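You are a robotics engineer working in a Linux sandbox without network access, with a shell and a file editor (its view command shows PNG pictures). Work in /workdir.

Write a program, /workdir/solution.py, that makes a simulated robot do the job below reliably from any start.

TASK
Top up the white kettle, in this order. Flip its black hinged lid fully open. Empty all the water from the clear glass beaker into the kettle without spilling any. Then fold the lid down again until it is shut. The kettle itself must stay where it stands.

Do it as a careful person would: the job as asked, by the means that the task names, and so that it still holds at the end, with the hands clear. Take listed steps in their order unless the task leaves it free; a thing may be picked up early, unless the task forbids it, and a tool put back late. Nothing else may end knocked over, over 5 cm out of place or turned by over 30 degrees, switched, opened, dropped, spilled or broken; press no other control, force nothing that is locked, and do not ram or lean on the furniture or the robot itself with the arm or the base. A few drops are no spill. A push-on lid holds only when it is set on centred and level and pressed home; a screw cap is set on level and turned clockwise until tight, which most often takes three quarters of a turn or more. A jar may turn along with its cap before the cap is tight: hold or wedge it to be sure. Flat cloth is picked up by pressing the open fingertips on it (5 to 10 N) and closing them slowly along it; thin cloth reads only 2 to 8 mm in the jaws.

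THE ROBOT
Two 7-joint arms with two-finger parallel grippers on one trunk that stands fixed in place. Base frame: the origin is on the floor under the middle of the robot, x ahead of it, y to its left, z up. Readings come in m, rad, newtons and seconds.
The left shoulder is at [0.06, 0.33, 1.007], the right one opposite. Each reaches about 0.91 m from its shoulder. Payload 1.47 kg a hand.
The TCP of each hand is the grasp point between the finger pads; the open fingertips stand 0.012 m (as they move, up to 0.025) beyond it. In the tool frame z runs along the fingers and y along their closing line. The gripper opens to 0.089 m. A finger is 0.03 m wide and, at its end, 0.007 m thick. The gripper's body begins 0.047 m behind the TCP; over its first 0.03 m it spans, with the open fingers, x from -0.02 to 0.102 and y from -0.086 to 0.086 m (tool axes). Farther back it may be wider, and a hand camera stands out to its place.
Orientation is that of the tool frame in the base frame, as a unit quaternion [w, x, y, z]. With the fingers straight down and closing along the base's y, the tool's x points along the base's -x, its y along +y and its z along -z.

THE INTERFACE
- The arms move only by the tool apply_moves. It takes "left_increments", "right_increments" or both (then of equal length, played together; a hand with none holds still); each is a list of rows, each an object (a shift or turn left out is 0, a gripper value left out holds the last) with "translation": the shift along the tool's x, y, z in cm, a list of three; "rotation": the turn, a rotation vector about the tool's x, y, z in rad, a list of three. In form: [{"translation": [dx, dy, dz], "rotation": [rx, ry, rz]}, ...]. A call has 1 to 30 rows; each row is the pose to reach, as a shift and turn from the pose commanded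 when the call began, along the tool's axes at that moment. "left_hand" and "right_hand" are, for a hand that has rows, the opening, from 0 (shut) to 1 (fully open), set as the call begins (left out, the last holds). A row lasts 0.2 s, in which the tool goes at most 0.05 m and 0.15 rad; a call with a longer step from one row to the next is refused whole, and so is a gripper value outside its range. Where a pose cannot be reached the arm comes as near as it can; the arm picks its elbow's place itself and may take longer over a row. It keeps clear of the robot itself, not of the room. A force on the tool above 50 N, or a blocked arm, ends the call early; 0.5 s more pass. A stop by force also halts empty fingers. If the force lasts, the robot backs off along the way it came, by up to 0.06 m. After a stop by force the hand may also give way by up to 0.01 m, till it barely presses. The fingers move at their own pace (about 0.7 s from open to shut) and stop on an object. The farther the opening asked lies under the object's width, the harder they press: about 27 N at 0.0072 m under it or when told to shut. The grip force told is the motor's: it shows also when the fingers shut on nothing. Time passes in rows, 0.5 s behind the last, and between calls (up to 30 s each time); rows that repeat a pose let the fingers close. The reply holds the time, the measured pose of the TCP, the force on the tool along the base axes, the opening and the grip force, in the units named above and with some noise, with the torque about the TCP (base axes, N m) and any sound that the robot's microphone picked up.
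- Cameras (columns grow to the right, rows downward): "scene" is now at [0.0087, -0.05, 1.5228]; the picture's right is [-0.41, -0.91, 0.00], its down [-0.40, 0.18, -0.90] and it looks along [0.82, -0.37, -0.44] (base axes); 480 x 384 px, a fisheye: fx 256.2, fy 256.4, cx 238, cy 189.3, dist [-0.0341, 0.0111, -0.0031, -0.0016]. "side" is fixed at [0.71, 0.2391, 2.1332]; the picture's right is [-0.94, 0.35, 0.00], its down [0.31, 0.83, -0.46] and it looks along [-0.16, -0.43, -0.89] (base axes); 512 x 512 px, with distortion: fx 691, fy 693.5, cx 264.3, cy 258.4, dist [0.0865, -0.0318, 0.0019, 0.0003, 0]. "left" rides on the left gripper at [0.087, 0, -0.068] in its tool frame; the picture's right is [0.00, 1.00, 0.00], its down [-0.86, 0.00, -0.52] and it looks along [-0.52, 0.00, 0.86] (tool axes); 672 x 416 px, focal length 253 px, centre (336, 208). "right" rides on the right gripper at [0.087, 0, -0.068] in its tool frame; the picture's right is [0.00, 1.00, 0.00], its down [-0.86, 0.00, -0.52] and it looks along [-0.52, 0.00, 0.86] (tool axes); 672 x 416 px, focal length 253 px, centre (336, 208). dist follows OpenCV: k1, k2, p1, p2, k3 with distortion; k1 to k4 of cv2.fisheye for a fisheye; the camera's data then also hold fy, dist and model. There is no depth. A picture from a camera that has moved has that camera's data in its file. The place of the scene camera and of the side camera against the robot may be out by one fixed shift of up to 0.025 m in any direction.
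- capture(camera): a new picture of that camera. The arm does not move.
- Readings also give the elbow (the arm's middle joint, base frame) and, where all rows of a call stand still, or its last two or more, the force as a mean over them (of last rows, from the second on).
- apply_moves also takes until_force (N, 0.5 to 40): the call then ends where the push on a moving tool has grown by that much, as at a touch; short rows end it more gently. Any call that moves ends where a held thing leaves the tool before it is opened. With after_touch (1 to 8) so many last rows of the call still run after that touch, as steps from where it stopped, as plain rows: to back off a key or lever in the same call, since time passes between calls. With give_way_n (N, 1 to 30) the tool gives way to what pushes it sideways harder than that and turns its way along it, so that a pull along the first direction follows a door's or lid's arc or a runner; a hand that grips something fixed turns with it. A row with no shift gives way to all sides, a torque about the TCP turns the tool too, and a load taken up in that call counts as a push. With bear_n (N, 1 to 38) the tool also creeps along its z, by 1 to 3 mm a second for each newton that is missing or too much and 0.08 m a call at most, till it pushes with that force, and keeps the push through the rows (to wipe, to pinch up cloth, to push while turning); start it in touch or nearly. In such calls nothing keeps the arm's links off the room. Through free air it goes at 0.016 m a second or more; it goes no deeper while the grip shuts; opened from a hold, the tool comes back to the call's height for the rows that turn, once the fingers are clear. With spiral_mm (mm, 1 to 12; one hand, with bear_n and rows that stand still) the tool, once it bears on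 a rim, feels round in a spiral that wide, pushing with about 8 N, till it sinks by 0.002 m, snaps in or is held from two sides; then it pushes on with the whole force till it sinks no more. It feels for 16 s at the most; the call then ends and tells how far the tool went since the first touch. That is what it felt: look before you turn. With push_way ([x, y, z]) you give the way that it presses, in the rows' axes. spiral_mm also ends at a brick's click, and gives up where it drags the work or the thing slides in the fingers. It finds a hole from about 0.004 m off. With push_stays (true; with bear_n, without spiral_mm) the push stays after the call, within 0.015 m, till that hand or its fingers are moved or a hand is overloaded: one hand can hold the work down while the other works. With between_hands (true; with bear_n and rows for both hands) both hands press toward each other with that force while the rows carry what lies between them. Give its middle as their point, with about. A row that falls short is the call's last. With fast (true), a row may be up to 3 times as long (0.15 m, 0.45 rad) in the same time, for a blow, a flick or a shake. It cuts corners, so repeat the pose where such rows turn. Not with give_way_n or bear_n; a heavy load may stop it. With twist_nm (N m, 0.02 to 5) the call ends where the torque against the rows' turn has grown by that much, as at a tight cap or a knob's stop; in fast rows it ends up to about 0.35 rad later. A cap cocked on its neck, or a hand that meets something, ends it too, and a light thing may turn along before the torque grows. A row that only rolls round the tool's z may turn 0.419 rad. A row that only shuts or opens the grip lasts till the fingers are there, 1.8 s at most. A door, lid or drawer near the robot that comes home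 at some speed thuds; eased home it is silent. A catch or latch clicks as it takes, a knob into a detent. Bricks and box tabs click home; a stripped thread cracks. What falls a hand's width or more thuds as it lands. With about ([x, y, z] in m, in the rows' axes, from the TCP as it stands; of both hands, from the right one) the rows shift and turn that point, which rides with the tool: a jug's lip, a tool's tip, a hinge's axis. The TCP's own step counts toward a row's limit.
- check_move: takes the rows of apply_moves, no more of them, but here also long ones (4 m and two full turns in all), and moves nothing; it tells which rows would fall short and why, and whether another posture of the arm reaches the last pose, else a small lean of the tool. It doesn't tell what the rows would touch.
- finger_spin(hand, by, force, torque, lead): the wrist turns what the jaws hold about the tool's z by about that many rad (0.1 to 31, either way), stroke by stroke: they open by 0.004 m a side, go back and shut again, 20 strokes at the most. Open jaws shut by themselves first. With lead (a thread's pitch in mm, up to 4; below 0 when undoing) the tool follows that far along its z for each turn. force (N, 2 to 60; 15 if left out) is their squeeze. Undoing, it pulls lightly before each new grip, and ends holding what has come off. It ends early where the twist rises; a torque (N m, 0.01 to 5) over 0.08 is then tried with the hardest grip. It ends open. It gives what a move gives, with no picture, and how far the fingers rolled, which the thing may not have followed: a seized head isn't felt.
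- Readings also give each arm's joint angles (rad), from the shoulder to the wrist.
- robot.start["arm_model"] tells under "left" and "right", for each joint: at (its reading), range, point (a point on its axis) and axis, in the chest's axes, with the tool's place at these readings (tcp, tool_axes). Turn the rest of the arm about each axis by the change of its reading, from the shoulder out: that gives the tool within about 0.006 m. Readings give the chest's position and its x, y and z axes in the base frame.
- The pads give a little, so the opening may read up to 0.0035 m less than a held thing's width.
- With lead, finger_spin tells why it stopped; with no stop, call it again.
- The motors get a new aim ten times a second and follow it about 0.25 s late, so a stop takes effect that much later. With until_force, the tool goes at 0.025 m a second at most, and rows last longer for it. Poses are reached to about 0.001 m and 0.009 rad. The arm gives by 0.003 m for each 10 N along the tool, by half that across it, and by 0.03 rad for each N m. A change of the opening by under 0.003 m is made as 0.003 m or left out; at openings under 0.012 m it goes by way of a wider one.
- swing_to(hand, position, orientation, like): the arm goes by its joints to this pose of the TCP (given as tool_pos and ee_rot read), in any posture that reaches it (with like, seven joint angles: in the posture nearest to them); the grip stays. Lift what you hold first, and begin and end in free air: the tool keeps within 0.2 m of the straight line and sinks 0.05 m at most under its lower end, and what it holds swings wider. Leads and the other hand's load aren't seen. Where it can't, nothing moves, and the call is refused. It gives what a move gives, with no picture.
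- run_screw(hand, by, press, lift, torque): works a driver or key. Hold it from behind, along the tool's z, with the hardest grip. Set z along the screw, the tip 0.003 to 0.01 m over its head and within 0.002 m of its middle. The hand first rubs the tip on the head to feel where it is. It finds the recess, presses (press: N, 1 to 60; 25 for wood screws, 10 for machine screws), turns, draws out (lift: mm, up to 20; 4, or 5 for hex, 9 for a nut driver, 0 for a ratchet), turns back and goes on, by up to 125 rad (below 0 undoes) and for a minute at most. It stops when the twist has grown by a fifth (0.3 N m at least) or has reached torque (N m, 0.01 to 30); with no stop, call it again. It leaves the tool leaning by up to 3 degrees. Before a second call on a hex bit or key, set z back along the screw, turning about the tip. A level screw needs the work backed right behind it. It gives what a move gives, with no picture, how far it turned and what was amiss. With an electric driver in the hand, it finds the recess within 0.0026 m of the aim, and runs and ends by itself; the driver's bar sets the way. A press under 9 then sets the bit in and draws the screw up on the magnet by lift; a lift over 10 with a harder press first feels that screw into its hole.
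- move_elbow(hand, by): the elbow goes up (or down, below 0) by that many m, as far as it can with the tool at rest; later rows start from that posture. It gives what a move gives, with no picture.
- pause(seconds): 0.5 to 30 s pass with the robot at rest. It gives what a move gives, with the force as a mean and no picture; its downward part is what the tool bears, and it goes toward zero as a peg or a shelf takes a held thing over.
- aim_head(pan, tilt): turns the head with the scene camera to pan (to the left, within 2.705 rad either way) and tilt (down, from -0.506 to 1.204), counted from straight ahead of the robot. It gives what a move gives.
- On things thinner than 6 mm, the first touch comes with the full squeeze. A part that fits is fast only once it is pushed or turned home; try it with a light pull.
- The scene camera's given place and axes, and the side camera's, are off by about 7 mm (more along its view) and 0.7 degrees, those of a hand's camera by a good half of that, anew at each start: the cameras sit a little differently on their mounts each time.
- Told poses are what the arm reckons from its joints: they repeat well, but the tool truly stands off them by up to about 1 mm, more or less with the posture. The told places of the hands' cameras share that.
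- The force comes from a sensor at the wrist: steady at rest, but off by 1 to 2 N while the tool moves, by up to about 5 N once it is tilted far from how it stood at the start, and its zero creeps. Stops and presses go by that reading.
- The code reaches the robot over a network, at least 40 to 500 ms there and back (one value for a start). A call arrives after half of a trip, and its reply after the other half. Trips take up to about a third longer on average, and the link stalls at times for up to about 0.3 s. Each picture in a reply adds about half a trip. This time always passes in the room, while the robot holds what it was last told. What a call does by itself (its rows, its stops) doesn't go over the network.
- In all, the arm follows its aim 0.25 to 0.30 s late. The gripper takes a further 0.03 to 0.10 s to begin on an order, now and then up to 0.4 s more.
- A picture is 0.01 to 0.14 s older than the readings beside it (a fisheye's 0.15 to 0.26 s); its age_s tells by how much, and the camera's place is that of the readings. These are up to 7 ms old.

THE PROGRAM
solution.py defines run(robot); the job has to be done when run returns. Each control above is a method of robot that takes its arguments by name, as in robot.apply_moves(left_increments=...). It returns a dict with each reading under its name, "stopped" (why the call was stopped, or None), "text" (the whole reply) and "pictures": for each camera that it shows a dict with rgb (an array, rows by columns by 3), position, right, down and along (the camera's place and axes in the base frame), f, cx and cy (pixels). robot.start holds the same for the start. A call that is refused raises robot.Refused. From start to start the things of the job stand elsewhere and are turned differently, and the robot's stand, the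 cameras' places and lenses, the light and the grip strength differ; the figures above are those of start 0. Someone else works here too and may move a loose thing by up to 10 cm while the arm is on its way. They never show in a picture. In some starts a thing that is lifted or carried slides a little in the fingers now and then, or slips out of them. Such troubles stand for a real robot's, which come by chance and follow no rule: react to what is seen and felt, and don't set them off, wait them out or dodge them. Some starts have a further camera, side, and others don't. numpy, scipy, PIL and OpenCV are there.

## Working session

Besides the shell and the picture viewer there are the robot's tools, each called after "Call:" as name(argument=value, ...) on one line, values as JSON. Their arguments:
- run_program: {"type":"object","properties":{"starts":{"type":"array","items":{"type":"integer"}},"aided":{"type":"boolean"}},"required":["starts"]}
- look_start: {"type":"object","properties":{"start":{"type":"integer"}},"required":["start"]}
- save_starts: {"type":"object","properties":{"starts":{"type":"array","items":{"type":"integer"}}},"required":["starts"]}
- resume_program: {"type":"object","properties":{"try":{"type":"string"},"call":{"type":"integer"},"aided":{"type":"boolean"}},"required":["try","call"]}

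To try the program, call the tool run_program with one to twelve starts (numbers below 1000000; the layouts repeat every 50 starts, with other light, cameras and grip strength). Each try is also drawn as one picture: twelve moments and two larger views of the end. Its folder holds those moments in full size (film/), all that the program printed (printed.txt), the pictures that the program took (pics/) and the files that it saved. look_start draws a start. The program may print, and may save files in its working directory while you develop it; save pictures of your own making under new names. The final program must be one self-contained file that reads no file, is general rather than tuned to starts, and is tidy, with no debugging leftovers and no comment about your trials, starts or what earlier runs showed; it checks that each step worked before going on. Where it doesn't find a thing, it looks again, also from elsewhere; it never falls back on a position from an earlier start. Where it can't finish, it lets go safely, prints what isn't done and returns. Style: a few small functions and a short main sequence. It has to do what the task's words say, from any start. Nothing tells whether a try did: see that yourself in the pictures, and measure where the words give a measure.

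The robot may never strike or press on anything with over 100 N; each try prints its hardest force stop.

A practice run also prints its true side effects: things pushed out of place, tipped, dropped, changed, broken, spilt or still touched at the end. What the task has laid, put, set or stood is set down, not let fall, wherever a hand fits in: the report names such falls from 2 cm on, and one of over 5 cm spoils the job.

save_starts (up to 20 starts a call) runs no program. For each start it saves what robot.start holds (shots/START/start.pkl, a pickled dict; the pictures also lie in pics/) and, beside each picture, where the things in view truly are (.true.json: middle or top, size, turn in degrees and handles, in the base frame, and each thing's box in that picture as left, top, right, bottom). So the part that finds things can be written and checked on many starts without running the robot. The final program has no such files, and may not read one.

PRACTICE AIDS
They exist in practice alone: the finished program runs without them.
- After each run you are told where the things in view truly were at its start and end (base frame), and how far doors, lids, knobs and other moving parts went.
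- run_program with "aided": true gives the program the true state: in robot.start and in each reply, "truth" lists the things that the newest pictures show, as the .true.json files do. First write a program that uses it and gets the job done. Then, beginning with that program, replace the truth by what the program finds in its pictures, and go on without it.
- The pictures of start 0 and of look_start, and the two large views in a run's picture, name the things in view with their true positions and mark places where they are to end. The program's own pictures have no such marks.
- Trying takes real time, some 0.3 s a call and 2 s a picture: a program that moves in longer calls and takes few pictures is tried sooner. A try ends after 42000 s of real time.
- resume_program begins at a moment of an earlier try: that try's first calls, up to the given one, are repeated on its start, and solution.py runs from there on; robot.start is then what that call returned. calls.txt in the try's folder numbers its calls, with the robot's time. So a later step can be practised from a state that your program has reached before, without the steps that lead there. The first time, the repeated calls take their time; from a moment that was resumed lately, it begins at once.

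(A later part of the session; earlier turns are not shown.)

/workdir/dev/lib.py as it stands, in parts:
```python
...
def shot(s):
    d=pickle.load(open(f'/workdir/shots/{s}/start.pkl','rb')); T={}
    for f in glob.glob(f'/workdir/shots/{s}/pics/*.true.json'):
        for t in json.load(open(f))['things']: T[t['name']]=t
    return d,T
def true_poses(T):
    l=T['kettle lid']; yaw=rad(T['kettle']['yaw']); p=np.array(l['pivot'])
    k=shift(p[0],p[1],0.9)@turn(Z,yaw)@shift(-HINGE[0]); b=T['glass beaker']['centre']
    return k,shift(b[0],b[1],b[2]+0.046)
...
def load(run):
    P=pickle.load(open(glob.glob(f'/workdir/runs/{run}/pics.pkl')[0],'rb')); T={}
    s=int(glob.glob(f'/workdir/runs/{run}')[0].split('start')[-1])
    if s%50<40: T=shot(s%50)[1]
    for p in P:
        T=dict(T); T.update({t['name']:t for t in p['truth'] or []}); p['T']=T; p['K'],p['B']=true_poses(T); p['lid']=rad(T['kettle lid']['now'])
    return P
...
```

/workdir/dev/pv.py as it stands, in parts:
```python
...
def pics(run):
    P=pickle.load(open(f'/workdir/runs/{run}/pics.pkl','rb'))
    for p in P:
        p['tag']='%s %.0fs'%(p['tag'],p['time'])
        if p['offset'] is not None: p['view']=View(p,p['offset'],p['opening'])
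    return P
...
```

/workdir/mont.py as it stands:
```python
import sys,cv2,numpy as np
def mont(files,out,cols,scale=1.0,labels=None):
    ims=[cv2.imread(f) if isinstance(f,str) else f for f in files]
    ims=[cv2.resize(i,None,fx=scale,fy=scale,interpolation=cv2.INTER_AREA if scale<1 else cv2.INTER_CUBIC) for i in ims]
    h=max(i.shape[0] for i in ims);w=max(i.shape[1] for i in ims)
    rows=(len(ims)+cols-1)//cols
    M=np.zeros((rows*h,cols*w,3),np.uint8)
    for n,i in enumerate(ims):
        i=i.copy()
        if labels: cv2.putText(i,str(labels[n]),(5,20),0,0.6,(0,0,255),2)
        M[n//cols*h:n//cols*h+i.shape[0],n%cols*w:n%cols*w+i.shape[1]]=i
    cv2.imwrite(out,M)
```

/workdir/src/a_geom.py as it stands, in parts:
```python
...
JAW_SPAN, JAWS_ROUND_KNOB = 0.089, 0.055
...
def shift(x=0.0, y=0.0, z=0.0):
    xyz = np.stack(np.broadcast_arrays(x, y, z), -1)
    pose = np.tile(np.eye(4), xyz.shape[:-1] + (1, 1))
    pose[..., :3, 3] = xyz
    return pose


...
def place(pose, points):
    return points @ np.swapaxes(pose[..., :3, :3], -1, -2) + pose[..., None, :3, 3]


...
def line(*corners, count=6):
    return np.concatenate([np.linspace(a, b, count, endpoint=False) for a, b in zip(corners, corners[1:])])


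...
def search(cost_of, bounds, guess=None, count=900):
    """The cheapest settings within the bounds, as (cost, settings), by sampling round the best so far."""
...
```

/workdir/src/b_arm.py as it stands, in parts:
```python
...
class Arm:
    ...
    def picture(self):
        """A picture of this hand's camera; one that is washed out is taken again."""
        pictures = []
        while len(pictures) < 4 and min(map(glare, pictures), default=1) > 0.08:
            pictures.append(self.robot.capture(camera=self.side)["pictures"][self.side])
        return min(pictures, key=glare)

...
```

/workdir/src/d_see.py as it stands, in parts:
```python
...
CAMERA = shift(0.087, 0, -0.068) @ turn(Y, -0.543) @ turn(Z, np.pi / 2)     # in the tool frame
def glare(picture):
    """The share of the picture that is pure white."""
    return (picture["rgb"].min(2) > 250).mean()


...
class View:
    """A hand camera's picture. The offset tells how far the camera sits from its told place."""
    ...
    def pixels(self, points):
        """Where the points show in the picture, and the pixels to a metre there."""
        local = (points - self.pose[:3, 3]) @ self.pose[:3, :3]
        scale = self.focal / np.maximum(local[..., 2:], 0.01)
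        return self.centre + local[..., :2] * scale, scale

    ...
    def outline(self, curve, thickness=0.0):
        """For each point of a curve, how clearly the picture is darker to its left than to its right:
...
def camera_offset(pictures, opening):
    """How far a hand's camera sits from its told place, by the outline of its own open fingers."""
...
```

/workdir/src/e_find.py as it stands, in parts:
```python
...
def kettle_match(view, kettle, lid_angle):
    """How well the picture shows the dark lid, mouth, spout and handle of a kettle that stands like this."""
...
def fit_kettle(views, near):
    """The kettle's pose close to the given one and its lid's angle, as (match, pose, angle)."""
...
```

Call:
run_program(starts=[50,51,52,53,54,57,59,60,61,63])

```text
start 50: the program ran to its end; ended at 346 s after 182 calls; force stops 0; side effects: none; picture: runs/033_start50/film.png
truly, at the start (base frame, m): kettle lid middle [0.595, -0.137, 1.099], turned to -0.0 degrees (shut 0.0, open 82.0); glass beaker middle [0.782, -0.497, 0.946], turned -134.0 degrees; kettle middle [0.621, -0.126, 0.998], turned 25.0 degrees
truly, at the end (base frame, m): kettle lid middle [0.593, -0.136, 1.099], turned to -0.0 degrees (shut 0.0, open 82.0); glass beaker middle [0.783, -0.497, 0.946], turned -137.0 degrees; kettle middle [0.619, -0.126, 0.998], turned 24.0 degrees
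truly, parts that move: kettle lid turns from 0 (shut) to 82 (open) degrees: -0 at the start, -0 to 81.7 on the way, -0 at the end; kettle switch turns from 0 (shut) to 14 (open) degrees: -0 at the start, -0 to -0 on the way, 0 at the end; tube crimper lever turns from -50 (shut) to 0 (open) degrees: -50 at the start, -50 to -50 on the way, -50 at the end; compounding scale tare key slides from 0 (shut) to 2 (open) mm: -0 at the start, -0 to -0 on the way, -0 at the end; tube crimper front jaw slides from -40 (shut) to 1 (open) mm: -33.2 at the start, -33.2 to -33.2 on the way, -33.2 at the end; tube crimper rear jaw slides from -40 (shut) to 1 (open) mm: -33.2 at the start, -33.2 to -33.2 on the way, -33.2 at the end
  K2 0.36 (0.592 -0.139 24.8) lid 0.8
  B2 0.49 [ 0.782 -0.496]
survey True 50s
  plan turn the lid [ 0.  13.3] [[-1.45, 0.48, 0.43, 0.17], 'l']
  K1 0.29 (0.592 -0.140 24.7) lid 1.6
  K3 0.33 (0.592 -0.139 24.7) lid 1.2
  strain l 10  went 1: 2 5 7 8 9 10 side 3  
  plan hold the kettle down [2.8 0.2] [[0.18, 0.43, 0.43, 0.59], [-0.73, 0.5, 0.26], 'r', 'l']
  strain l 20  went 0: 3 4 6 8 10 12 14 16 18 20 22 side 2  
  strain r 37  went 15: 2 6 10 12 -1 0 1 2 side 1  [ 0.  1.  2.  2. 13. 12. 13. 15.]
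  plan turn the lid [ 0.  12.9] [[-1.45, 0.46, 0.42, 0.18], 'l']
  K1 0.27 (0.592 -0.140 24.6) lid 3.9
  K3 0.29 (0.592 -0.140 24.8) lid 3.9
  strain l 37  went 11: 1 5 5 5 5 4 side 2  
  strain l 1.6  went 0: 0.8 1.9 side 1  
  K2 0.31 (0.589 -0.140 24.5) lid 80.9
open_lid True 202s
  B2 0.50 [ 0.782 -0.497]
  plan pour [145.9   2.2] [[-0.37, 0.53, -0.77, -0.19, -0.67, 0.02, -0.01, -0.02, -0.03, 0.05], 'r']
  B1 0.46 [ 0.782 -0.498]
  slid [ 1. -0. -1.] 
  slid [-1. -0. -4.] 
  slid [-1.  0. -4.] 
  poured 0.90 N
  beaker after 1.20 N
  B1 0.44 [ 0.783 -0.498]
empty_beaker True 285s
  K2 0.32 (0.589 -0.140 24.5) lid 80.9
  plan turn the lid [ 0.5 12.5] [[-1.11, 0.66, 0.31, 0.31], 'l']
  K1 0.28 (0.592 -0.140 25.5) lid 80.7
  K3 0.27 (0.590 -0.140 24.7) lid 82.5
  strain l 37 click went 4: 3 4 6 8 9 10 10 11 side 6  
  K2 0.36 (0.590 -0.139 24.1) lid 0.5
shut_lid True 343s
clear_hands True 346s
The kettle is topped up and shut.

start 51: the program ran to its end; ended at 368 s after 181 calls; force stops 0; side effects: none; picture: runs/033_start51/film.png
truly, at the start (base frame, m): kettle lid middle [0.62, 0.079, 1.099], turned to -0.0 degrees (shut 0.0, open 82.0); glass beaker middle [0.719, -0.112, 0.946], turned -142.0 degrees; kettle middle [0.648, 0.076, 0.998], turned -4.0 degrees
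truly, at the end (base frame, m): kettle lid middle [0.622, 0.078, 1.099], turned to -0.0 degrees (shut 0.0, open 82.0); glass beaker middle [0.719, -0.113, 0.946], turned -140.0 degrees; kettle middle [0.65, 0.075, 0.998], turned -4.0 degrees
truly, parts that move: kettle lid turns from 0 (shut) to 82 (open) degrees: -0 at the start, -0 to 82 on the way, -0 at the end; kettle switch turns from 0 (shut) to 14 (open) degrees: -0 at the start, -0 to -0 on the way, 0 at the end; compounding scale tare key slides from 0 (shut) to 2 (open) mm: -0 at the start, -0 to -0 on the way, -0 at the end
  K2 0.40 (0.618 0.078 -4.5) lid 1.9
  B2 0.48 [ 0.719 -0.112]
survey True 61s
  plan turn the lid [5.5 2.3] [[1.62, 0.61, 0.09, 0.14], 'r']
  K1 0.28 (0.617 0.079 -3.9) lid 2.0
  K3 0.33 (0.617 0.078 -4.6) lid 2.9
  strain r 10  went 2: 2 3 4 5 11 side 3  
  plan hold the kettle down [1.3 2.1] [[-0.63, 0.51, 0.51, 0.44], [0.94, 0.29, 0.43], 'l', 'r']
  strain r 20  went 1: 3 5 7 9 12 14 16 18 20 side 2  
  strain l 37  went 14: 3 7 10 13 -1 side 1  [ 0.  1.  1.  2. 14.]
  plan turn the lid [3.6 2.3] [[1.58, 0.59, 0.08, 0.14], 'r']
  K1 0.27 (0.618 0.078 -3.8) lid 4.7
  K3 0.33 (0.618 0.078 -4.7) lid 4.3
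  strain r 37  went 9: 3 3 3 3 3 side 2  
  strain r 1.6  went 4: 1.2 1.0 1.1 1.5 1.8 side 1  
  K2 0.29 (0.619 0.077 -4.0) lid 80.9
open_lid True 210s
  B2 0.48 [ 0.719 -0.112]
  plan pour [3.6 2.6] [[0.4, 0.38, -0.98, -0.62, -0.75, 0.02, -0.01, -0.06, -0.07, 0.06], 'r']
  B1 0.41 [ 0.718 -0.111]
  slid [ 1. -0. -2.] 
  slid [ 1.  0. -1.] 
  slid [ 0.  0. -1.] 
  poured 1.20 N
  beaker after 1.10 N
  B1 0.44 [ 0.718 -0.111]
empty_beaker True 297s
  K2 0.29 (0.619 0.077 -4.0) lid 80.9
  plan turn the lid [3.6 1.5] [[1.59, 0.07, 0.06, 0.16], 'r']
  K1 0.22 (0.621 0.077 -4.2) lid 80.6
  K3 0.25 (0.620 0.078 -4.0) lid 80.8
  strain r 37 click went 8: 2 2 4 6 7 10 11 11 side 1  
  K2 0.40 (0.619 0.077 -4.7) lid 2.1
shut_lid True 364s
clear_hands True 368s
The kettle is topped up and shut.

start 52: the program ran to its end; ended at 267 s after 140 calls; force stops 0; side effects: none; picture: runs/033_start52/film.png
truly, at the start (base frame, m): kettle lid middle [0.593, 0.132, 1.099], turned to -0.0 degrees (shut 0.0, open 82.0); glass beaker middle [0.627, -0.128, 0.946], turned -172.0 degrees; kettle middle [0.566, 0.141, 0.998], turned 163.0 degrees
truly, at the end (base frame, m): kettle lid middle [0.595, 0.131, 1.099], turned to -0.0 degrees (shut 0.0, open 82.0); glass beaker middle [0.628, -0.129, 0.946], turned -172.0 degrees; kettle middle [0.569, 0.14, 0.998], turned 162.0 degrees
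truly, parts that move: kettle lid turns from 0 (shut) to 82 (open) degrees: -0 at the start, -0 to 82 on the way, -0 at the end; kettle switch turns from 0 (shut) to 14 (open) degrees: -0 at the start, -0 to -0 on the way, 0 at the end; compounding scale tare key slides from 0 (shut) to 2 (open) mm: -0 at the start, -0 to -0 on the way, -0 at the end
  K2 0.39 (0.597 0.132 163.6) lid 0.9
  B2 0.48 [ 0.628 -0.13 ]
survey True 56s
  plan turn the lid [0.7 0.1] [[-2.64, 0.91, 1.06, 0.41], 'r']
  K1 0.40 (0.597 0.131 163.1) lid 0.7
  K3 0.38 (0.597 0.132 163.3) lid 0.7
  strain r 10  went 12: 2 5 7 9 10 0 side 3  
  strain r 1.6  went 3: 1.1 1.3 1.3 1.4 2.7 side 2  
  K2 0.47 (0.598 0.131 163.7) lid 79.9
open_lid True 112s
  B2 0.48 [ 0.628 -0.131]
  plan pour [6.  5.5] [[-0.61, 0.41, 0.59, 0.06, 0.95, 0.12, -0.0, -0.01, 0.02, 0.12], 'r']
  B1 0.45 [ 0.627 -0.129]
  slid [1. 0. 0.] 
  slid [1. 0. 0.] 
  slid [1. 0. 0.] 
  poured 1.10 N
  beaker after 1.00 N
  B1 0.48 [ 0.628 -0.13 ]
empty_beaker True 198s
  K2 0.48 (0.598 0.131 163.7) lid 79.8
  plan turn the lid [0.6 0.1] [[-1.39, 0.79, 0.9, 0.28], 'r']
  K1 0.38 (0.596 0.133 163.7) lid 80.8
  K3 0.42 (0.598 0.131 163.4) lid 79.7
  strain r 37 click went 12: 3 3 3 4 5 7 10 11 13 15 17 17 side 2  
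  K2 0.39 (0.600 0.131 162.5) lid 0.6
shut_lid True 264s
clear_hands True 267s
The kettle is topped up and shut.

start 53: the program ran to its end; ended at 344 s after 187 calls; force stops 0; side effects: none; picture: runs/033_start53/film.png
truly, at the start (base frame, m): kettle lid middle [0.579, -0.066, 1.099], turned to -0.0 degrees (shut 0.0, open 82.0); glass beaker middle [0.584, -0.381, 0.946], turned 47.0 degrees; kettle middle [0.579, -0.038, 0.998], turned 92.0 degrees
truly, at the end (base frame, m): kettle lid middle [0.578, -0.064, 1.099], turned to -0.0 degrees (shut 0.0, open 82.0); glass beaker middle [0.584, -0.382, 0.946], turned 47.0 degrees; kettle middle [0.579, -0.036, 0.998], turned 89.0 degrees
truly, parts that move: kettle lid turns from 0 (shut) to 82 (open) degrees: -0 at the start, -0 to 82 on the way, -0 at the end; kettle switch turns from 0 (shut) to 14 (open) degrees: -0 at the start, -0 to -0 on the way, 0 at the end
  K2 0.35 (0.581 -0.071 92.0) lid 1.9
  B2 0.48 [ 0.584 -0.384]
survey True 47s
  plan turn the lid [0. 0.] [[-1.19, 0.56, 0.56, 0.6], 'r']
  K1 0.36 (0.580 -0.071 91.9) lid 2.1
  K3 0.35 (0.581 -0.071 92.0) lid 1.9
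  strain r 10  went 1: -0 2 6 8 9 10 side 3  
  plan hold the kettle down [34.4  0. ] [[-0.02, 0.4, 0.4, 0.09], [0.02, 0.71, 0.45], 'r', 'l']
  strain l 20  went 0: 2 4 6 8 10 12 14 16 17 19 21 side 4  
  strain r 37  went 14: 4 7 9 12 14 1 1 side 1  [ 0.  1.  1.  2.  2. 12. 14.]
  plan turn the lid [0. 0.] [[-1.21, 0.58, 0.58, 0.31], 'r']
  K1 0.37 (0.581 -0.072 91.2) lid 5.0
  K3 0.34 (0.581 -0.072 91.6) lid 3.7
  strain r 37  went 11: 2 4 4 4 4 4 side 4  
  strain r 1.6  went 7: 0.2 0.2 -0.2 0.5 0.1 0.2 -0.0 side 2  
  K2 0.34 (0.580 -0.069 90.2) lid 81.3
open_lid True 204s
  B2 0.47 [ 0.584 -0.384]
  plan pour [15.   3.1] [[-0.58, 0.4, 0.69, -0.49, -0.94, 0.02, -0.01, 0.03, -0.05, 0.08], 'r']
  B1 0.48 [ 0.584 -0.381]
  slid [ 1.  0. -0.] 
  slid [ 1. -0. -0.] 
  slid [ 1. -0. -0.] 
  poured 0.80 N
  beaker after 1.10 N
  B1 0.51 [ 0.584 -0.383]
empty_beaker True 288s
  K2 0.32 (0.580 -0.069 90.2) lid 81.3
  plan turn the lid [0. 0.] [[-1.23, 0.52, 0.52, 0.28], 'r']
  K1 0.32 (0.579 -0.067 90.1) lid 82.9
  K3 0.30 (0.580 -0.069 90.6) lid 83.2
  strain r 37 click went 5: 3 4 6 8 9 11 13 14 14 side 2  
  K2 0.33 (0.580 -0.069 89.3) lid 1.3
shut_lid True 340s
clear_hands True 344s
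The kettle is topped up and shut.

start 54: the program ran to its end; ended at 361 s after 181 calls; force stops 0; side effects: none; picture: runs/033_start54/film.png
truly, at the start (base frame, m): kettle lid middle [0.596, 0.254, 1.099], turned to -0.0 degrees (shut 0.0, open 82.0); glass beaker middle [0.704, -0.018, 0.946], turned -105.0 degrees; kettle middle [0.606, 0.28, 0.998], turned 69.0 degrees
truly, at the end (base frame, m): kettle lid middle [0.596, 0.259, 1.099], turned to -0.0 degrees (shut 0.0, open 82.0); glass beaker middle [0.705, -0.018, 0.946], turned -104.0 degrees; kettle middle [0.608, 0.284, 0.998], turned 67.0 degrees
truly, parts that move: kettle lid turns from 0 (shut) to 82 (open) degrees: -0 at the start, -0 to 82 on the way, -0 at the end; kettle switch turns from 0 (shut) to 14 (open) degrees: -0 at the start, -0 to -0 on the way, 0 at the end; capsule caps slides from 0 (shut) to 6 (open) mm: 0 at the start, 0 to 0 on the way, 0 at the end; compounding scale tare key slides from 0 (shut) to 2 (open) mm: -0 at the start, -0 to -0 on the way, -0 at the end
  K2 0.39 (0.595 0.251 69.3) lid 0.3
  B2 0.50 [ 0.703 -0.018]
survey True 58s
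  plan turn the lid [ 0.  55.3] [[-1.36, 0.56, 0.56, 0.53], 'l']
  K1 0.36 (0.596 0.251 69.2) lid 0.9
  K3 0.35 (0.595 0.251 69.2) lid 0.6
  strain l 10  went 1: 1 1 2 3 4 5 8 11 side 3  
  plan hold the kettle down [23.5  0.2] [[-0.33, 0.49, 0.49, 0.6], [-0.58, 0.5, 0.35], 'r', 'l']
  strain l 20  went 0: 3 6 8 11 14 16 19 22 side 5  
  strain r 37  went 19: 2 3 4 10 12 1 side 4  [ 1.  1.  2.  3.  4. 19.]
  ! right 144s miss 9.5 None [] [-1.1  3.1  0.1]
  plan turn the lid [ 0.  59.3] [[-1.05, 0.54, 0.54, 0.13], 'l']
  K1 0.39 (0.596 0.251 68.1) lid 3.6
  K3 0.32 (0.595 0.251 69.0) lid 0.5
  strain l 37  went 9: 3 4 3 3 3 side 1  
  strain l 1.6  went 5: -0.5 0.6 0.5 1.2 1.2 1.6 1.8 side 2  
  K2 0.31 (0.595 0.254 67.7) lid 82.4
open_lid True 214s
  B2 0.48 [ 0.703 -0.019]
  plan pour [3.  2.6] [[0.29, 0.52, 0.38, 0.1, 0.98, 0.03, -0.01, 0.0, -0.02, 0.05], 'r']
  B1 0.41 [ 0.703 -0.019]
  slid [ 2. -0.  1.] 
  slid [ 2. -0.  0.] 
  slid [ 2. -1.  1.] 
  poured 1.30 N
  beaker after 1.10 N
  B1 0.43 [ 0.704 -0.018]
empty_beaker True 302s
  K2 0.30 (0.595 0.254 67.6) lid 82.5
  plan turn the lid [ 0.  62.9] [[-1.01, 0.66, 0.66, 0.29], 'l']
  K1 0.39 (0.598 0.258 67.9) lid 76.7
  K3 0.30 (0.595 0.255 67.3) lid 81.0
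  strain l 37 click went 5: 1 3 5 6 8 10 9 side 2  
  K2 0.38 (0.595 0.256 67.3) lid 0.4
shut_lid True 359s
clear_hands True 361s
The kettle is topped up and shut.

start 57: the program ran to its end; ended at 270 s after 134 calls; force stops 0; side effects: none; picture: runs/033_start57/film.png
truly, at the start (base frame, m): kettle lid middle [0.584, 0.022, 1.099], turned to -0.0 degrees (shut 0.0, open 82.0); glass beaker middle [0.742, -0.189, 0.946], turned 64.0 degrees; kettle middle [0.557, 0.031, 0.998], turned 162.0 degrees
truly, at the end (base frame, m): kettle lid middle [0.586, 0.022, 1.099], turned to -0.0 degrees (shut 0.0, open 82.0); glass beaker middle [0.736, -0.188, 0.946], turned 62.0 degrees; kettle middle [0.56, 0.032, 0.998], turned 161.0 degrees
truly, parts that move: kettle lid turns from 0 (shut) to 82 (open) degrees: -0 at the start, -0 to 82 on the way, -0 at the end; kettle switch turns from 0 (shut) to 14 (open) degrees: -0 at the start, -0 to -0 on the way, 0 at the end; tube crimper lever turns from -50 (shut) to 0 (open) degrees: -50 at the start, -50 to -50 on the way, -50 at the end; compounding scale tare key slides from 0 (shut) to 2 (open) mm: -0 at the start, -0 to -0 on the way, -0 at the end; tube crimper front jaw slides from -40 (shut) to 1 (open) mm: -33.2 at the start, -33.2 to -33.2 on the way, -33.2 at the end; tube crimper rear jaw slides from -40 (shut) to 1 (open) mm: -33.2 at the start, -33.2 to -33.2 on the way, -33.2 at the end
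  K2 0.31 (0.588 0.022 162.4) lid 2.7
  B2 0.46 [ 0.743 -0.191]
survey True 58s
  plan turn the lid [0.6 0. ] [[3.66, 1.12, 1.12, 0.59], 'r']
  K1 0.16 (0.589 0.022 162.2) lid 0.0
  K3 0.24 (0.588 0.022 162.0) lid 1.2
  strain r 10  went 10: 2 3 5 2 -1 -1 -0 1 1 2 2 2 side 3  
  strain r 1.6  went 0: 1.4 1.8 side 0  
  K2 0.39 (0.589 0.022 161.6) lid 81.3
open_lid True 118s
  B2 0.48 [ 0.743 -0.19 ]
  plan pour [24.9  5.4] [[-0.46, 0.46, 0.98, 0.31, 0.64, 0.12, -0.0, -0.03, -0.07, 0.01], 'r']
  B1 0.43 [ 0.744 -0.19 ]
  slid [-2. -0. -2.] 
  slid [-3. -0. -6.] 
  slid [ -5.  -0. -12.] 
  poured 0.90 N
  beaker after 1.00 N
  B1 0.45 [ 0.738 -0.189]
empty_beaker True 203s
  K2 0.38 (0.589 0.021 161.6) lid 81.3
  plan turn the lid [0.2 0. ] [[-1.23, 0.48, 0.48, 0.6], 'r']
  K1 0.30 (0.589 0.027 163.0) lid 76.3
  K3 0.29 (0.589 0.022 161.1) lid 80.6
  strain r 37 click went 6: 1 3 5 7 9 9 11 side 4  
  K2 0.32 (0.591 0.022 160.9) lid 2.7
shut_lid True 267s
clear_hands True 270s
The kettle is topped up and shut.

start 59: the program ran to its end; ended at 357 s after 188 calls; force stops 0; side effects: none; picture: runs/033_start59/film.png
truly, at the start (base frame, m): kettle lid middle [0.605, -0.085, 1.099], turned to -0.0 degrees (shut 0.0, open 82.0); glass beaker middle [0.728, -0.264, 0.946], turned -156.0 degrees; kettle middle [0.629, -0.071, 0.998], turned 29.0 degrees
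truly, at the end (base frame, m): kettle lid middle [0.61, -0.081, 1.099], turned to -0.0 degrees (shut 0.0, open 82.0); glass beaker middle [0.732, -0.262, 0.946], turned -151.0 degrees; kettle middle [0.635, -0.068, 0.998], turned 28.0 degrees
truly, parts that move: kettle lid turns from 0 (shut) to 82 (open) degrees: -0 at the start, -0 to 82 on the way, -0 at the end; kettle switch turns from 0 (shut) to 14 (open) degrees: -0 at the start, -0 to -0 on the way, 0 at the end; compounding scale tare key slides from 0 (shut) to 2 (open) mm: -0 at the start, -0 to -0 on the way, -0 at the end; tube crimper front jaw slides from -40 (shut) to 1 (open) mm: -33.2 at the start, -33.2 to -33.2 on the way, -33.2 at the end; tube crimper lever turns from -50 (shut) to 0 (open) degrees: -50 at the start, -50 to -50 on the way, -50 at the end
  K2 0.37 (0.602 -0.087 29.2) lid 1.7
  B2 0.50 [ 0.729 -0.264]
survey True 49s
  plan turn the lid [ 0.  19.1] [[-1.32, 0.47, 0.47, 0.6], 'l']
  K1 0.32 (0.602 -0.088 28.9) lid 1.7
  K3 0.33 (0.602 -0.088 28.9) lid 1.9
  strain l 10  went 2: 1 2 3 4 5 9 12 side 4  
  ! left 78s miss 9.1 None [] [2.  4.5 3.2]
  plan hold the kettle down [3.5 0.2] [[0.31, 0.71, 0.71, 0.38], [-0.73, 0.51, 0.06], 'r', 'l']
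  strain l 20  went 1: 3 5 7 9 10 12 14 16 18 19 21 side 5  
  strain r 37  went 14: 2 2 2 2 2 1 2 2 side 3  [ 1.  3.  5.  7. 10. 12. 12. 14.]
  plan turn the lid [ 0.  20.9] [[-1.4, 0.49, 0.49, 0.56], 'l']
  K1 0.29 (0.604 -0.086 28.7) lid 4.5
  K3 0.30 (0.603 -0.087 28.9) lid 2.4
  strain l 37  went 11: 2 4 3 3 3 3 side 3  
  strain l 1.6  went 7: 0.4 0.8 0.8 0.3 1.2 1.0 1.0 1.1 side 1  
  K2 0.31 (0.606 -0.084 28.1) lid 81.2
open_lid True 210s
  B2 0.50 [ 0.729 -0.264]
  plan pour [52.9  2.2] [[0.38, 0.44, 0.46, -0.06, 0.75, 0.02, -0.01, 0.0, -0.02, 0.06], 'r']
  B1 0.44 [ 0.728 -0.264]
  slid [ 0. -0. -1.] 
  slid [ 1.  0. -1.] 
  slid [ 0. -0. -1.] 
  poured 1.20 N
  beaker after 1.10 N
  B1 0.46 [ 0.732 -0.262]
empty_beaker True 291s
  K2 0.30 (0.606 -0.084 28.1) lid 81.0
  plan turn the lid [ 0.2 25.8] [[-1.2, 0.61, 0.4, 0.23], 'l']
  K1 0.31 (0.610 -0.083 29.1) lid 79.0
  K3 0.28 (0.607 -0.084 28.4) lid 80.6
  strain l 37 click went 6: 4 5 5 7 9 10 12 12 13 side 3  
  K2 0.37 (0.607 -0.083 27.9) lid 1.7
shut_lid True 353s
clear_hands True 357s
The kettle is topped up and shut.

start 60: the program ran to its end; ended at 273 s after 140 calls; force stops 0; side effects: none; picture: runs/033_start60/film.png
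truly, at the start (base frame, m): kettle lid middle [0.667, 0.202, 1.099], turned to -0.0 degrees (shut 0.0, open 82.0); glass beaker middle [0.64, -0.218, 0.946], turned 94.0 degrees; kettle middle [0.66, 0.174, 0.998], turned -102.0 degrees
truly, at the end (base frame, m): kettle lid middle [0.669, 0.205, 1.099], turned to -0.0 degrees (shut 0.0, open 82.0); glass beaker middle [0.642, -0.218, 0.946], turned 98.0 degrees; kettle middle [0.663, 0.178, 0.998], turned -102.0 degrees
truly, parts that move: kettle lid turns from 0 (shut) to 82 (open) degrees: -0 at the start, -0 to 82 on the way, -0 at the end; kettle switch turns from 0 (shut) to 14 (open) degrees: -0 at the start, -0 to -0 on the way, 0 at the end; compounding scale tare key slides from 0 (shut) to 2 (open) mm: -0 at the start, -0 to -0 on the way, -0 at the end
  K2 0.36 (0.669 0.205 -102.3) lid 1.7
  B2 0.49 [ 0.642 -0.218]
survey True 58s
  plan turn the lid [0.  0.7] [[1.0, 0.55, 0.55, 0.06], 'l']
  K1 0.35 (0.669 0.204 -102.3) lid 1.4
  K3 0.34 (0.669 0.204 -102.3) lid 2.0
  strain l 10  went 10: 1 4 7 9 -1 -1 -0 0 2 3 2 side 2  
  strain l 1.6  went 1: 1.1 2.1 side 3  
  K2 0.30 (0.670 0.205 -102.9) lid 78.3
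open_lid True 116s
  B2 0.48 [ 0.641 -0.219]
  plan pour [5.4 7.8] [[0.22, 0.44, -0.33, -0.3, -0.7, 0.12, -0.0, -0.15, 0.02, 0.04], 'l']
  B1 0.49 [ 0.644 -0.219]
  slid [-3. -0.  0.] 
  slid [-4.  0.  0.] 
  slid [-3.  0. -2.] 
  poured 0.70 N
  beaker after 1.00 N
  B1 0.52 [ 0.645 -0.219]
empty_beaker True 210s
  K2 0.29 (0.670 0.205 -102.7) lid 78.1
  plan turn the lid [0. 1.] [[1.3, 0.65, 0.65, 0.48], 'l']
  K1 0.38 (0.670 0.203 -102.6) lid 80.9
  K3 0.30 (0.670 0.204 -102.5) lid 80.2
  strain l 37 click went 14: 4 3 3 3 4 6 7 9 10 11 12 side 2  
  K2 0.34 (0.671 0.209 -101.4) lid 1.3
shut_lid True 270s
clear_hands True 273s
The kettle is topped up and shut.

start 61: the program ran to its end; ended at 348 s after 189 calls; force stops 0; side effects: none; picture: runs/033_start61/film.png
truly, at the start (base frame, m): kettle lid middle [0.689, 0.129, 1.099], turned to -0.0 degrees (shut 0.0, open 82.0); glass beaker middle [0.733, -0.17, 0.946], turned 156.0 degrees; kettle middle [0.661, 0.129, 0.998], turned -179.0 degrees
truly, at the end (base frame, m): kettle lid middle [0.689, 0.126, 1.099], turned to -0.0 degrees (shut 0.0, open 82.0); glass beaker middle [0.733, -0.171, 0.946], turned 169.0 degrees; kettle middle [0.661, 0.127, 0.998], turned 180.0 degrees
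truly, parts that move: kettle lid turns from 0 (shut) to 82 (open) degrees: -0 at the start, -0 to 82 on the way, -0 at the end; kettle switch turns from 0 (shut) to 14 (open) degrees: -0 at the start, -0 to -0 on the way, 0 at the end; compounding scale tare key slides from 0 (shut) to 2 (open) mm: -0 at the start, -0 to -0 on the way, -0 at the end; capsule press lever turns from -50 (shut) to 0 (open) degrees: -50 at the start, -50 to -50 on the way, -50 at the end; tube crimper front jaw slides from -40 (shut) to 1 (open) mm: -33.2 at the start, -33.2 to -33.2 on the way, -33.2 at the end; tube crimper lever turns from -50 (shut) to 0 (open) degrees: -50 at the start, -50 to -50 on the way, -50 at the end
  K2 0.41 (0.691 0.128 -179.5) lid 0.2
  B2 0.48 [ 0.732 -0.173]
survey True 55s
  plan turn the lid [0.6 0.4] [[3.53, 0.77, 1.12, 0.5], 'r']
  K1 0.32 (0.692 0.128 -178.7) lid 0.4
  K3 0.37 (0.691 0.128 -179.3) lid 0.3
  strain r 10  went 1: -0 0 2 3 8 10 11 side 3  
  plan hold the kettle down [1.9 5.7] [[1.59, 0.07, 0.07, 0.11], [-0.01, 0.72, 0.53], 'l', 'r']
  strain r 20  went 0: 3 4 6 8 9 11 13 15 17 18 20 21 side 5  
  strain l 37  went 18: 3 5 7 9 10 13 16 -2 side 2  [ 0.  0.  1.  2.  2.  2.  3. 18.]
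  plan turn the lid [0.5 0.4] [[3.55, 0.81, 1.12, 0.06], 'r']
  K1 0.35 (0.693 0.127 -179.8) lid 3.4
  K3 0.36 (0.692 0.127 -179.5) lid 0.9
  strain r 37  went 10: 2 2 2 2 2 side 0  
  strain r 1.6  went 3: 0.1 0.4 0.4 0.9 2.1 side 1  
  K2 0.49 (0.692 0.125 179.2) lid 78.9
open_lid True 208s
  B2 0.48 [ 0.732 -0.174]
  plan pour [7.9 6.8] [[-0.0, 0.49, 0.4, 0.1, 1.51, 0.15, -0.01, -0.09, -0.14, 0.01], 'r']
  B1 0.46 [ 0.732 -0.17 ]
  slid [-0.  0. -2.] 
  slid [-0.  0. -2.] 
  slid [-0.  0. -2.] 
  poured 1.10 N
  beaker after 0.80 N
  B1 0.49 [ 0.732 -0.172]
empty_beaker True 289s
  K2 0.47 (0.692 0.125 179.3) lid 78.8
  plan turn the lid [0.  1.6] [[2.66, 1.09, 1.14, 0.11], 'l']
  K1 0.34 (0.690 0.124 178.9) lid 79.4
  K3 0.42 (0.692 0.125 179.2) lid 78.8
  strain l 37 click went 7: 1 1 4 6 8 9 11 13 12 side 2  
  K2 0.40 (0.692 0.125 178.9) lid 0.7
shut_lid True 345s
clear_hands True 348s
The kettle is topped up and shut.

start 63: the program ran to its end; ended at 332 s after 179 calls; force stops 0; side effects: none; picture: runs/033_start63/film.png
truly, at the start (base frame, m): kettle lid middle [0.521, -0.018, 1.099], turned to -0.0 degrees (shut 0.0, open 82.0); glass beaker middle [0.74, -0.209, 0.946], turned -147.0 degrees; kettle middle [0.527, 0.009, 0.998], turned 79.0 degrees
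truly, at the end (base frame, m): kettle lid middle [0.523, -0.018, 1.099], turned to -0.0 degrees (shut 0.0, open 82.0); glass beaker middle [0.74, -0.209, 0.946], turned -147.0 degrees; kettle middle [0.529, 0.009, 0.998], turned 78.0 degrees
truly, parts that move: kettle lid turns from 0 (shut) to 82 (open) degrees: -0 at the start, -0 to 82 on the way, -0 at the end; kettle switch turns from 0 (shut) to 14 (open) degrees: -0 at the start, -0 to -0 on the way, 0 at the end; tube crimper lever turns from -50 (shut) to 0 (open) degrees: -50 at the start, -50 to -50 on the way, -50 at the end; compounding scale tare key slides from 0 (shut) to 2 (open) mm: -0 at the start, -0 to -0 on the way, -0 at the end; tube crimper front jaw slides from -40 (shut) to 1 (open) mm: -33.2 at the start, -33.2 to -33.2 on the way, -33.2 at the end
  K2 0.36 (0.522 -0.022 78.0) lid 2.8
  B2 0.47 [ 0.742 -0.21 ]
survey True 47s
  plan turn the lid [0. 0.] [[-1.3, 0.74, 0.74, 0.05], 'l']
  K1 0.37 (0.523 -0.021 78.7) lid 1.9
  K3 0.34 (0.523 -0.022 78.5) lid 1.6
  strain l 10  went 3: 2 3 4 5 6 6 11 side 4  
  plan hold the kettle down [3.9 0. ] [[0.05, 0.6, 0.6, 0.5], [-0.05, 0.69, 0.17], 'r', 'l']
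  strain l 20  went 0: 3 5 7 9 10 12 14 17 18 21 side 6  
  strain r 37  went 13: 1 1 1 1 1 1 2 side 5  [ 2.  4.  6.  7.  9. 11. 13.]
  plan turn the lid [0. 0.] [[-0.94, 0.99, 0.99, 0.05], 'l']
  K1 0.31 (0.524 -0.019 79.1) lid 4.2
  K3 0.29 (0.522 -0.022 78.5) lid 3.0
  strain l 37  went 10: 1 3 3 3 3 3 side 3  
  strain l 1.6  went 1: 0.8 1.9 side 2  
  K2 0.30 (0.523 -0.023 78.5) lid 82.8
open_lid True 189s
  B2 0.47 [ 0.742 -0.21 ]
  plan pour [57.2  3.3] [[-0.39, 0.65, 0.34, -0.58, -0.78, 0.02, -0.01, 0.09, -0.03, 0.08], 'r']
  B1 0.42 [ 0.74  -0.209]
  slid [-0. -0.  0.] 
  slid [-0. -0.  0.] 
  slid [-1.  0. -0.] 
  poured 1.00 N
  beaker after 0.90 N
  B1 0.42 [ 0.74  -0.209]
empty_beaker True 270s
  K2 0.30 (0.523 -0.023 78.3) lid 82.9
  plan turn the lid [0. 0.] [[-0.93, 0.59, 0.59, 0.51], 'l']
  K1 0.32 (0.524 -0.017 79.2) lid 78.5
  K3 0.26 (0.523 -0.022 78.7) lid 82.7
  strain l 37 click went 5: 4 7 8 10 11 side 1  
  K2 0.36 (0.524 -0.022 77.5) lid 2.1
shut_lid True 328s
clear_hands True 332s
The kettle is topped up and shut.
```

```bash
cd /workdir/dev; export OMP_NUM_THREADS=1; cat > s57.py <<'EOF'
from lib import *
P=pickle.load(open('/workdir/runs/033_start57/pics.pkl','rb')); Q=pickle.load(open('/workdir/runs/033_start60/pics.pkl','rb'))
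for p in P: print(p['tag'],p['cam'],round(p['time']),p['opening'],'%.2f'%glare(p))
ims=[p['rgb'][:,:,::-1].copy() for p in (P[10],P[16],P[18],P[19],Q[11],Q[12])]
cv2.imwrite('/workdir/v/s.png',np.vstack([np.hstack(ims[i:i+2]) for i in (0,2,4)]))
EOF
python s57.py
```

```text
0 left 18 0.0889 0.00
1 left 20 0.0889 0.00
2 left 22 0.0889 0.00
3 right 27 0.0889 0.00
4 right 28 0.0889 0.00
5 right 30 0.0889 0.00
6 left 39 0.0889 0.00
7 left 43 0.0889 0.00
8 right 54 0.0889 0.00
9 right 58 0.0889 0.00
10 right 69 0.0889 0.00
11 left 114 0.0889 0.00
12 left 118 0.0889 0.00
13 right 126 0.0889 0.00
14 right 129 0.0889 0.00
15 right 146 0.0889 0.00
16 right 153 0.069 0.00
17 right 160 0.069 0.00
18 right 163 0.069 0.00
19 right 179 0.069 0.00
20 right 199 0.0889 0.00
21 left 210 0.0889 0.00
22 left 214 0.0889 0.00
23 right 228 0.0889 0.00
24 left 264 0.0889 0.00
25 left 267 0.0889 0.00
```

View /workdir/v/s.png

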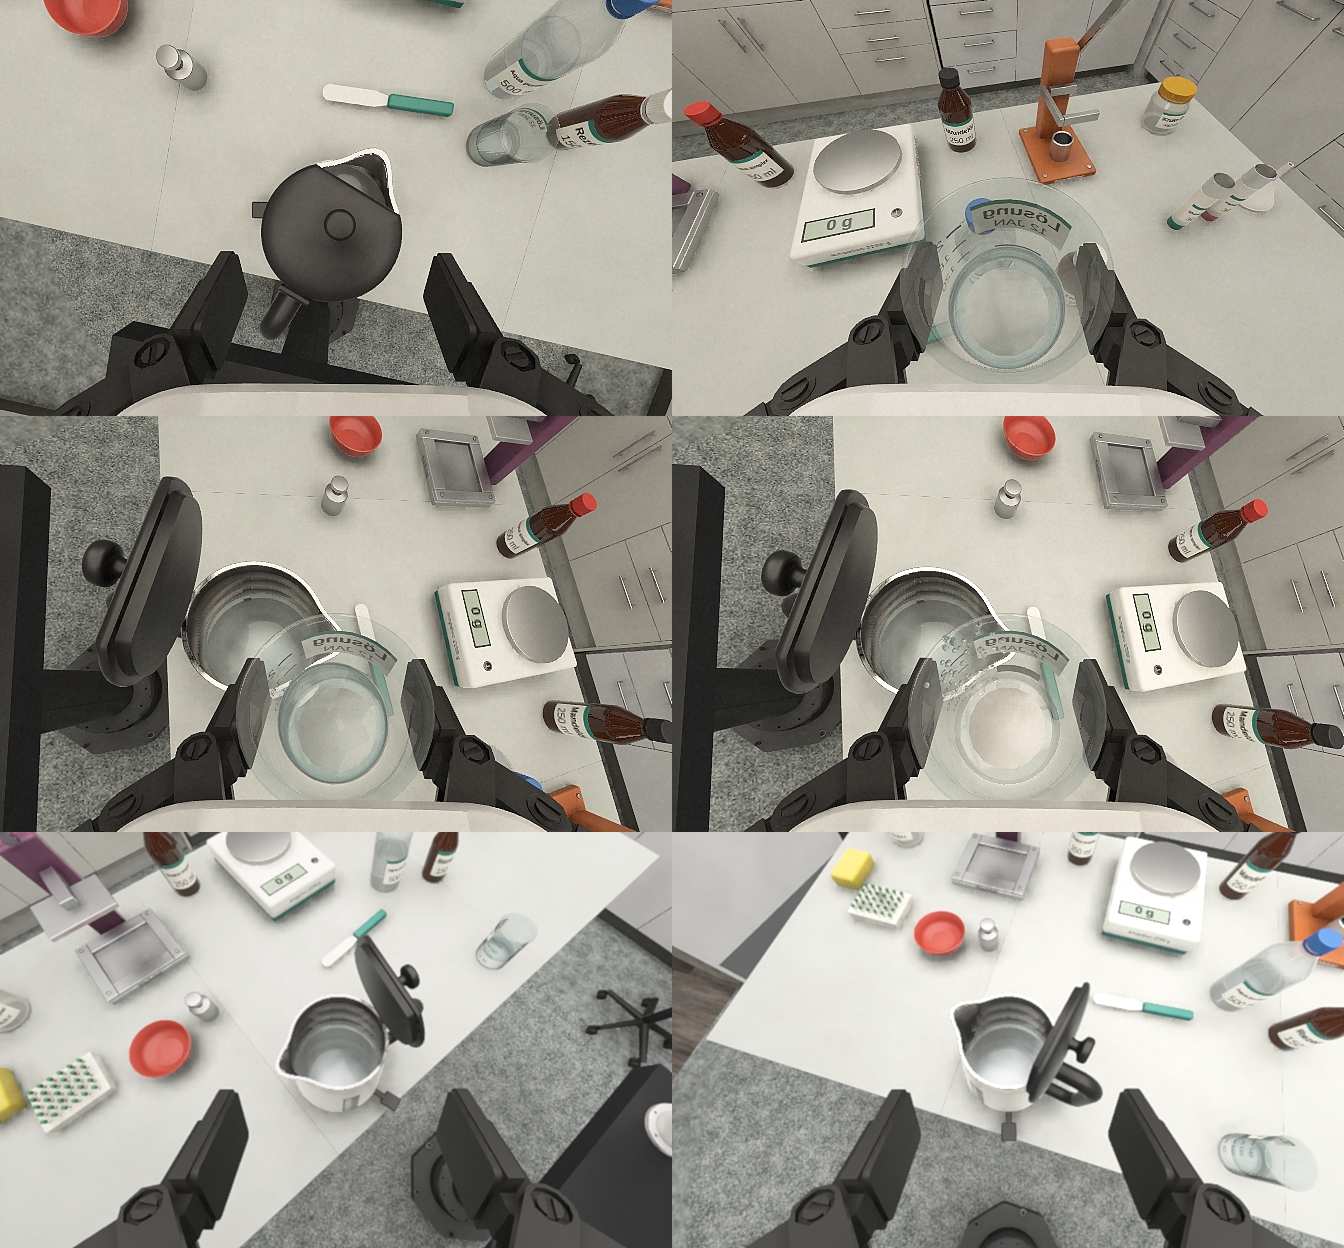

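```bash
cd /workdir/dev; export OMP_NUM_THREADS=1; cat > s57b.py <<'EOF'
from lib import *
ims=[]
for r,i in(('033_start57',10),('032_start34',10)):
    P=pickle.load(open(f'/workdir/runs/{r}/pics.pkl','rb')); p=P[i]; K,B=true_poses(shot(int(r.split('start')[1])%50)[1])
    v=View(p,p['offset'],p['opening']); m,k,a=fit_kettle([v],K); print(p['offset'],m,k[:2,3]-K[:2,3],a)
    for dz in(-0.006,-0.004,-0.002,0.002,0.004,0.006): print(dz,'%.2f'%fit_kettle([v],shift(z=dz)@K)[0],end=' | ')
    print()
    C=[]; o=v.outline
    def rec(curve,t=0.0):
        s=o(curve,t); px,sc=v.pixels(curve); right=np.gradient(px,axis=-2)[...,::-1]*(-1,1); right/=np.linalg.norm(right,axis=-1,keepdims=True); C.append((px+right*t*sc,s)); return s
    v.outline=rec; kettle_match(v,k,np.array(a))
    c=v.pixels(k[:3,3]+(0,0,0.19))[0]; x0,y0=int(c[0])-110,int(c[1])-100
    im=cv2.resize(p['rgb'][y0:y0+220,x0:x0+220,::-1],None,fx=3,fy=3,interpolation=cv2.INTER_CUBIC)
    for j,(px,s) in enumerate(C):
        if j==1: continue
        print(j,'%.2f'%s.mean())
        for q,t in zip(px,s): cv2.circle(im,tuple(np.int32((q+0.5-(x0,y0))*3)),2,(0,255,0) if t>0.4 else (0,0,255),-1)
    ims.append(im)
cv2.imwrite('/workdir/v/s.png',np.hstack(ims))
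EOF
python s57b.py
```

```text
[ 0.     0.001 -0.009] 0.15707531134623087 [0.001 0.001] 0.0
-0.006 0.30 | -0.004 0.26 | -0.002 0.20 | 0.002 0.12 | 0.004 0.13 | 0.006 0.13 | 
0 0.20
2 0.25
3 0.18
4 0.12
[-0.     0.001  0.007] 0.20610311515198204 [-0.001 -0.001] 0.01565282876426819
-0.006 0.11 | -0.004 0.14 | -0.002 0.17 | 0.002 0.20 | 0.004 0.15 | 0.006 0.07 | 
0 0.38
2 0.43
3 0.00
4 0.05
```

View /workdir/v/s.png

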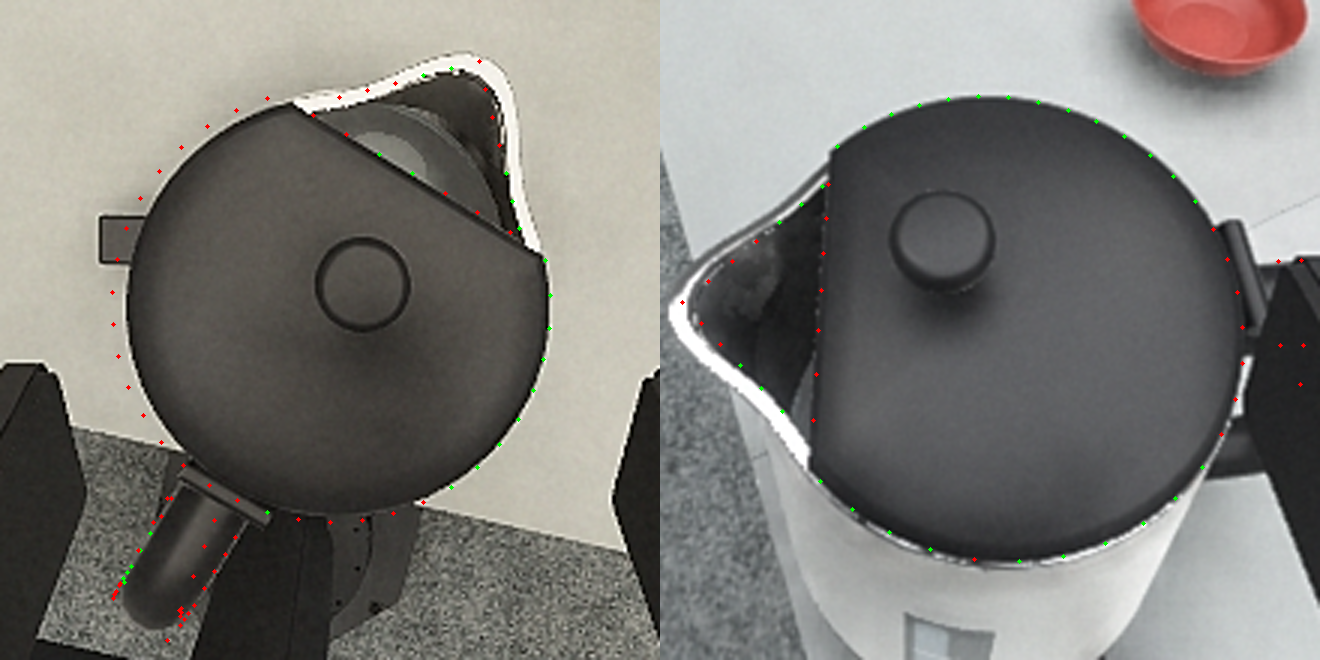

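```bash
cd /workdir/dev; export OMP_NUM_THREADS=1; cat > s57c.py <<'EOF'
from lib import *
def setup(pictures,opening=JAW_SPAN):
    view = View({**pictures[0], "rgb": np.max([picture["rgb"] for picture in pictures], 0)}, (0, 0, 0))
    curves = [line(*ends) + (0, opening / 2, 0) for ends in [
        ((-0.0146, 0, -0.02), (-0.0146, 0, 0.009)), ((-0.013, 0, 0.0111), (0.0146, 0, 0.0111)),     # pad
        ((0.015, 0.0025, 0.0108), (0.015, 0.0074, 0.0108)), ((0.015, 0.0074, 0.01), (0.015, 0.0074, -0.002)),
        ((0.015, 0.0083, -0.006), (0.015, 0.0083, -0.02))]]
    return view,[curve[::-1] for curve in curves] + [curve * (1, -1, 1) for curve in curves]
P=pickle.load(open('/workdir/runs/033_start57/pics.pkl','rb')); ims=[]
for pics in(P[3:6],P[:3]):
    view,curves=setup(pics); off=pics[0]['offset'] if pics[0]['offset'] is not None else camera_offset(pics,JAW_SPAN); print(off,pics[0]['f'])
    def cost_of(offset):
        tool = view.pose @ shift(*-offset) @ np.linalg.inv(CAMERA)
        return -np.concatenate([view.outline(place(tool, curve)) for curve in curves], -1).mean(-1)
    for z in np.arange(-0.024,0.012,0.003):
        c,s=search(cost_of,[(-0.012,0.012)]*2+[(z,z+1e-5)]); print('%.0f:%.2f'%(z*1000,-c),end=' ')
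    print()
    im=cv2.resize(np.max([p['rgb'] for p in pics],0)[230:390,150:530,::-1],None,fx=3.4,fy=3.4,interpolation=cv2.INTER_CUBIC)
    tool = view.pose @ shift(*-off) @ np.linalg.inv(CAMERA)
    for q in view.pixels(place(tool,np.concatenate(curves)))[0]: cv2.circle(im,tuple(np.int32((q+0.5-(150,230))*3.4)),2,(0,0,255),-1)
    ims.append(im)
cv2.imwrite('/workdir/v/s.png',np.vstack(ims))
EOF
python s57c.py
```

```text
[ 0.     0.001 -0.009] 252.7
-24:0.13 -21:0.17 -18:0.17 -15:0.29 -12:0.32 -9:0.62 -6:0.42 -3:0.34 -0:0.30 3:0.22 6:0.16 9:0.14 12:0.12 
[-0.001  0.003  0.003] 252.7
-24:0.08 -21:0.09 -18:0.09 -15:0.12 -12:0.15 -9:0.17 -6:0.25 -3:0.31 -0:0.34 3:0.65 6:0.39 9:0.32 12:0.27 
```

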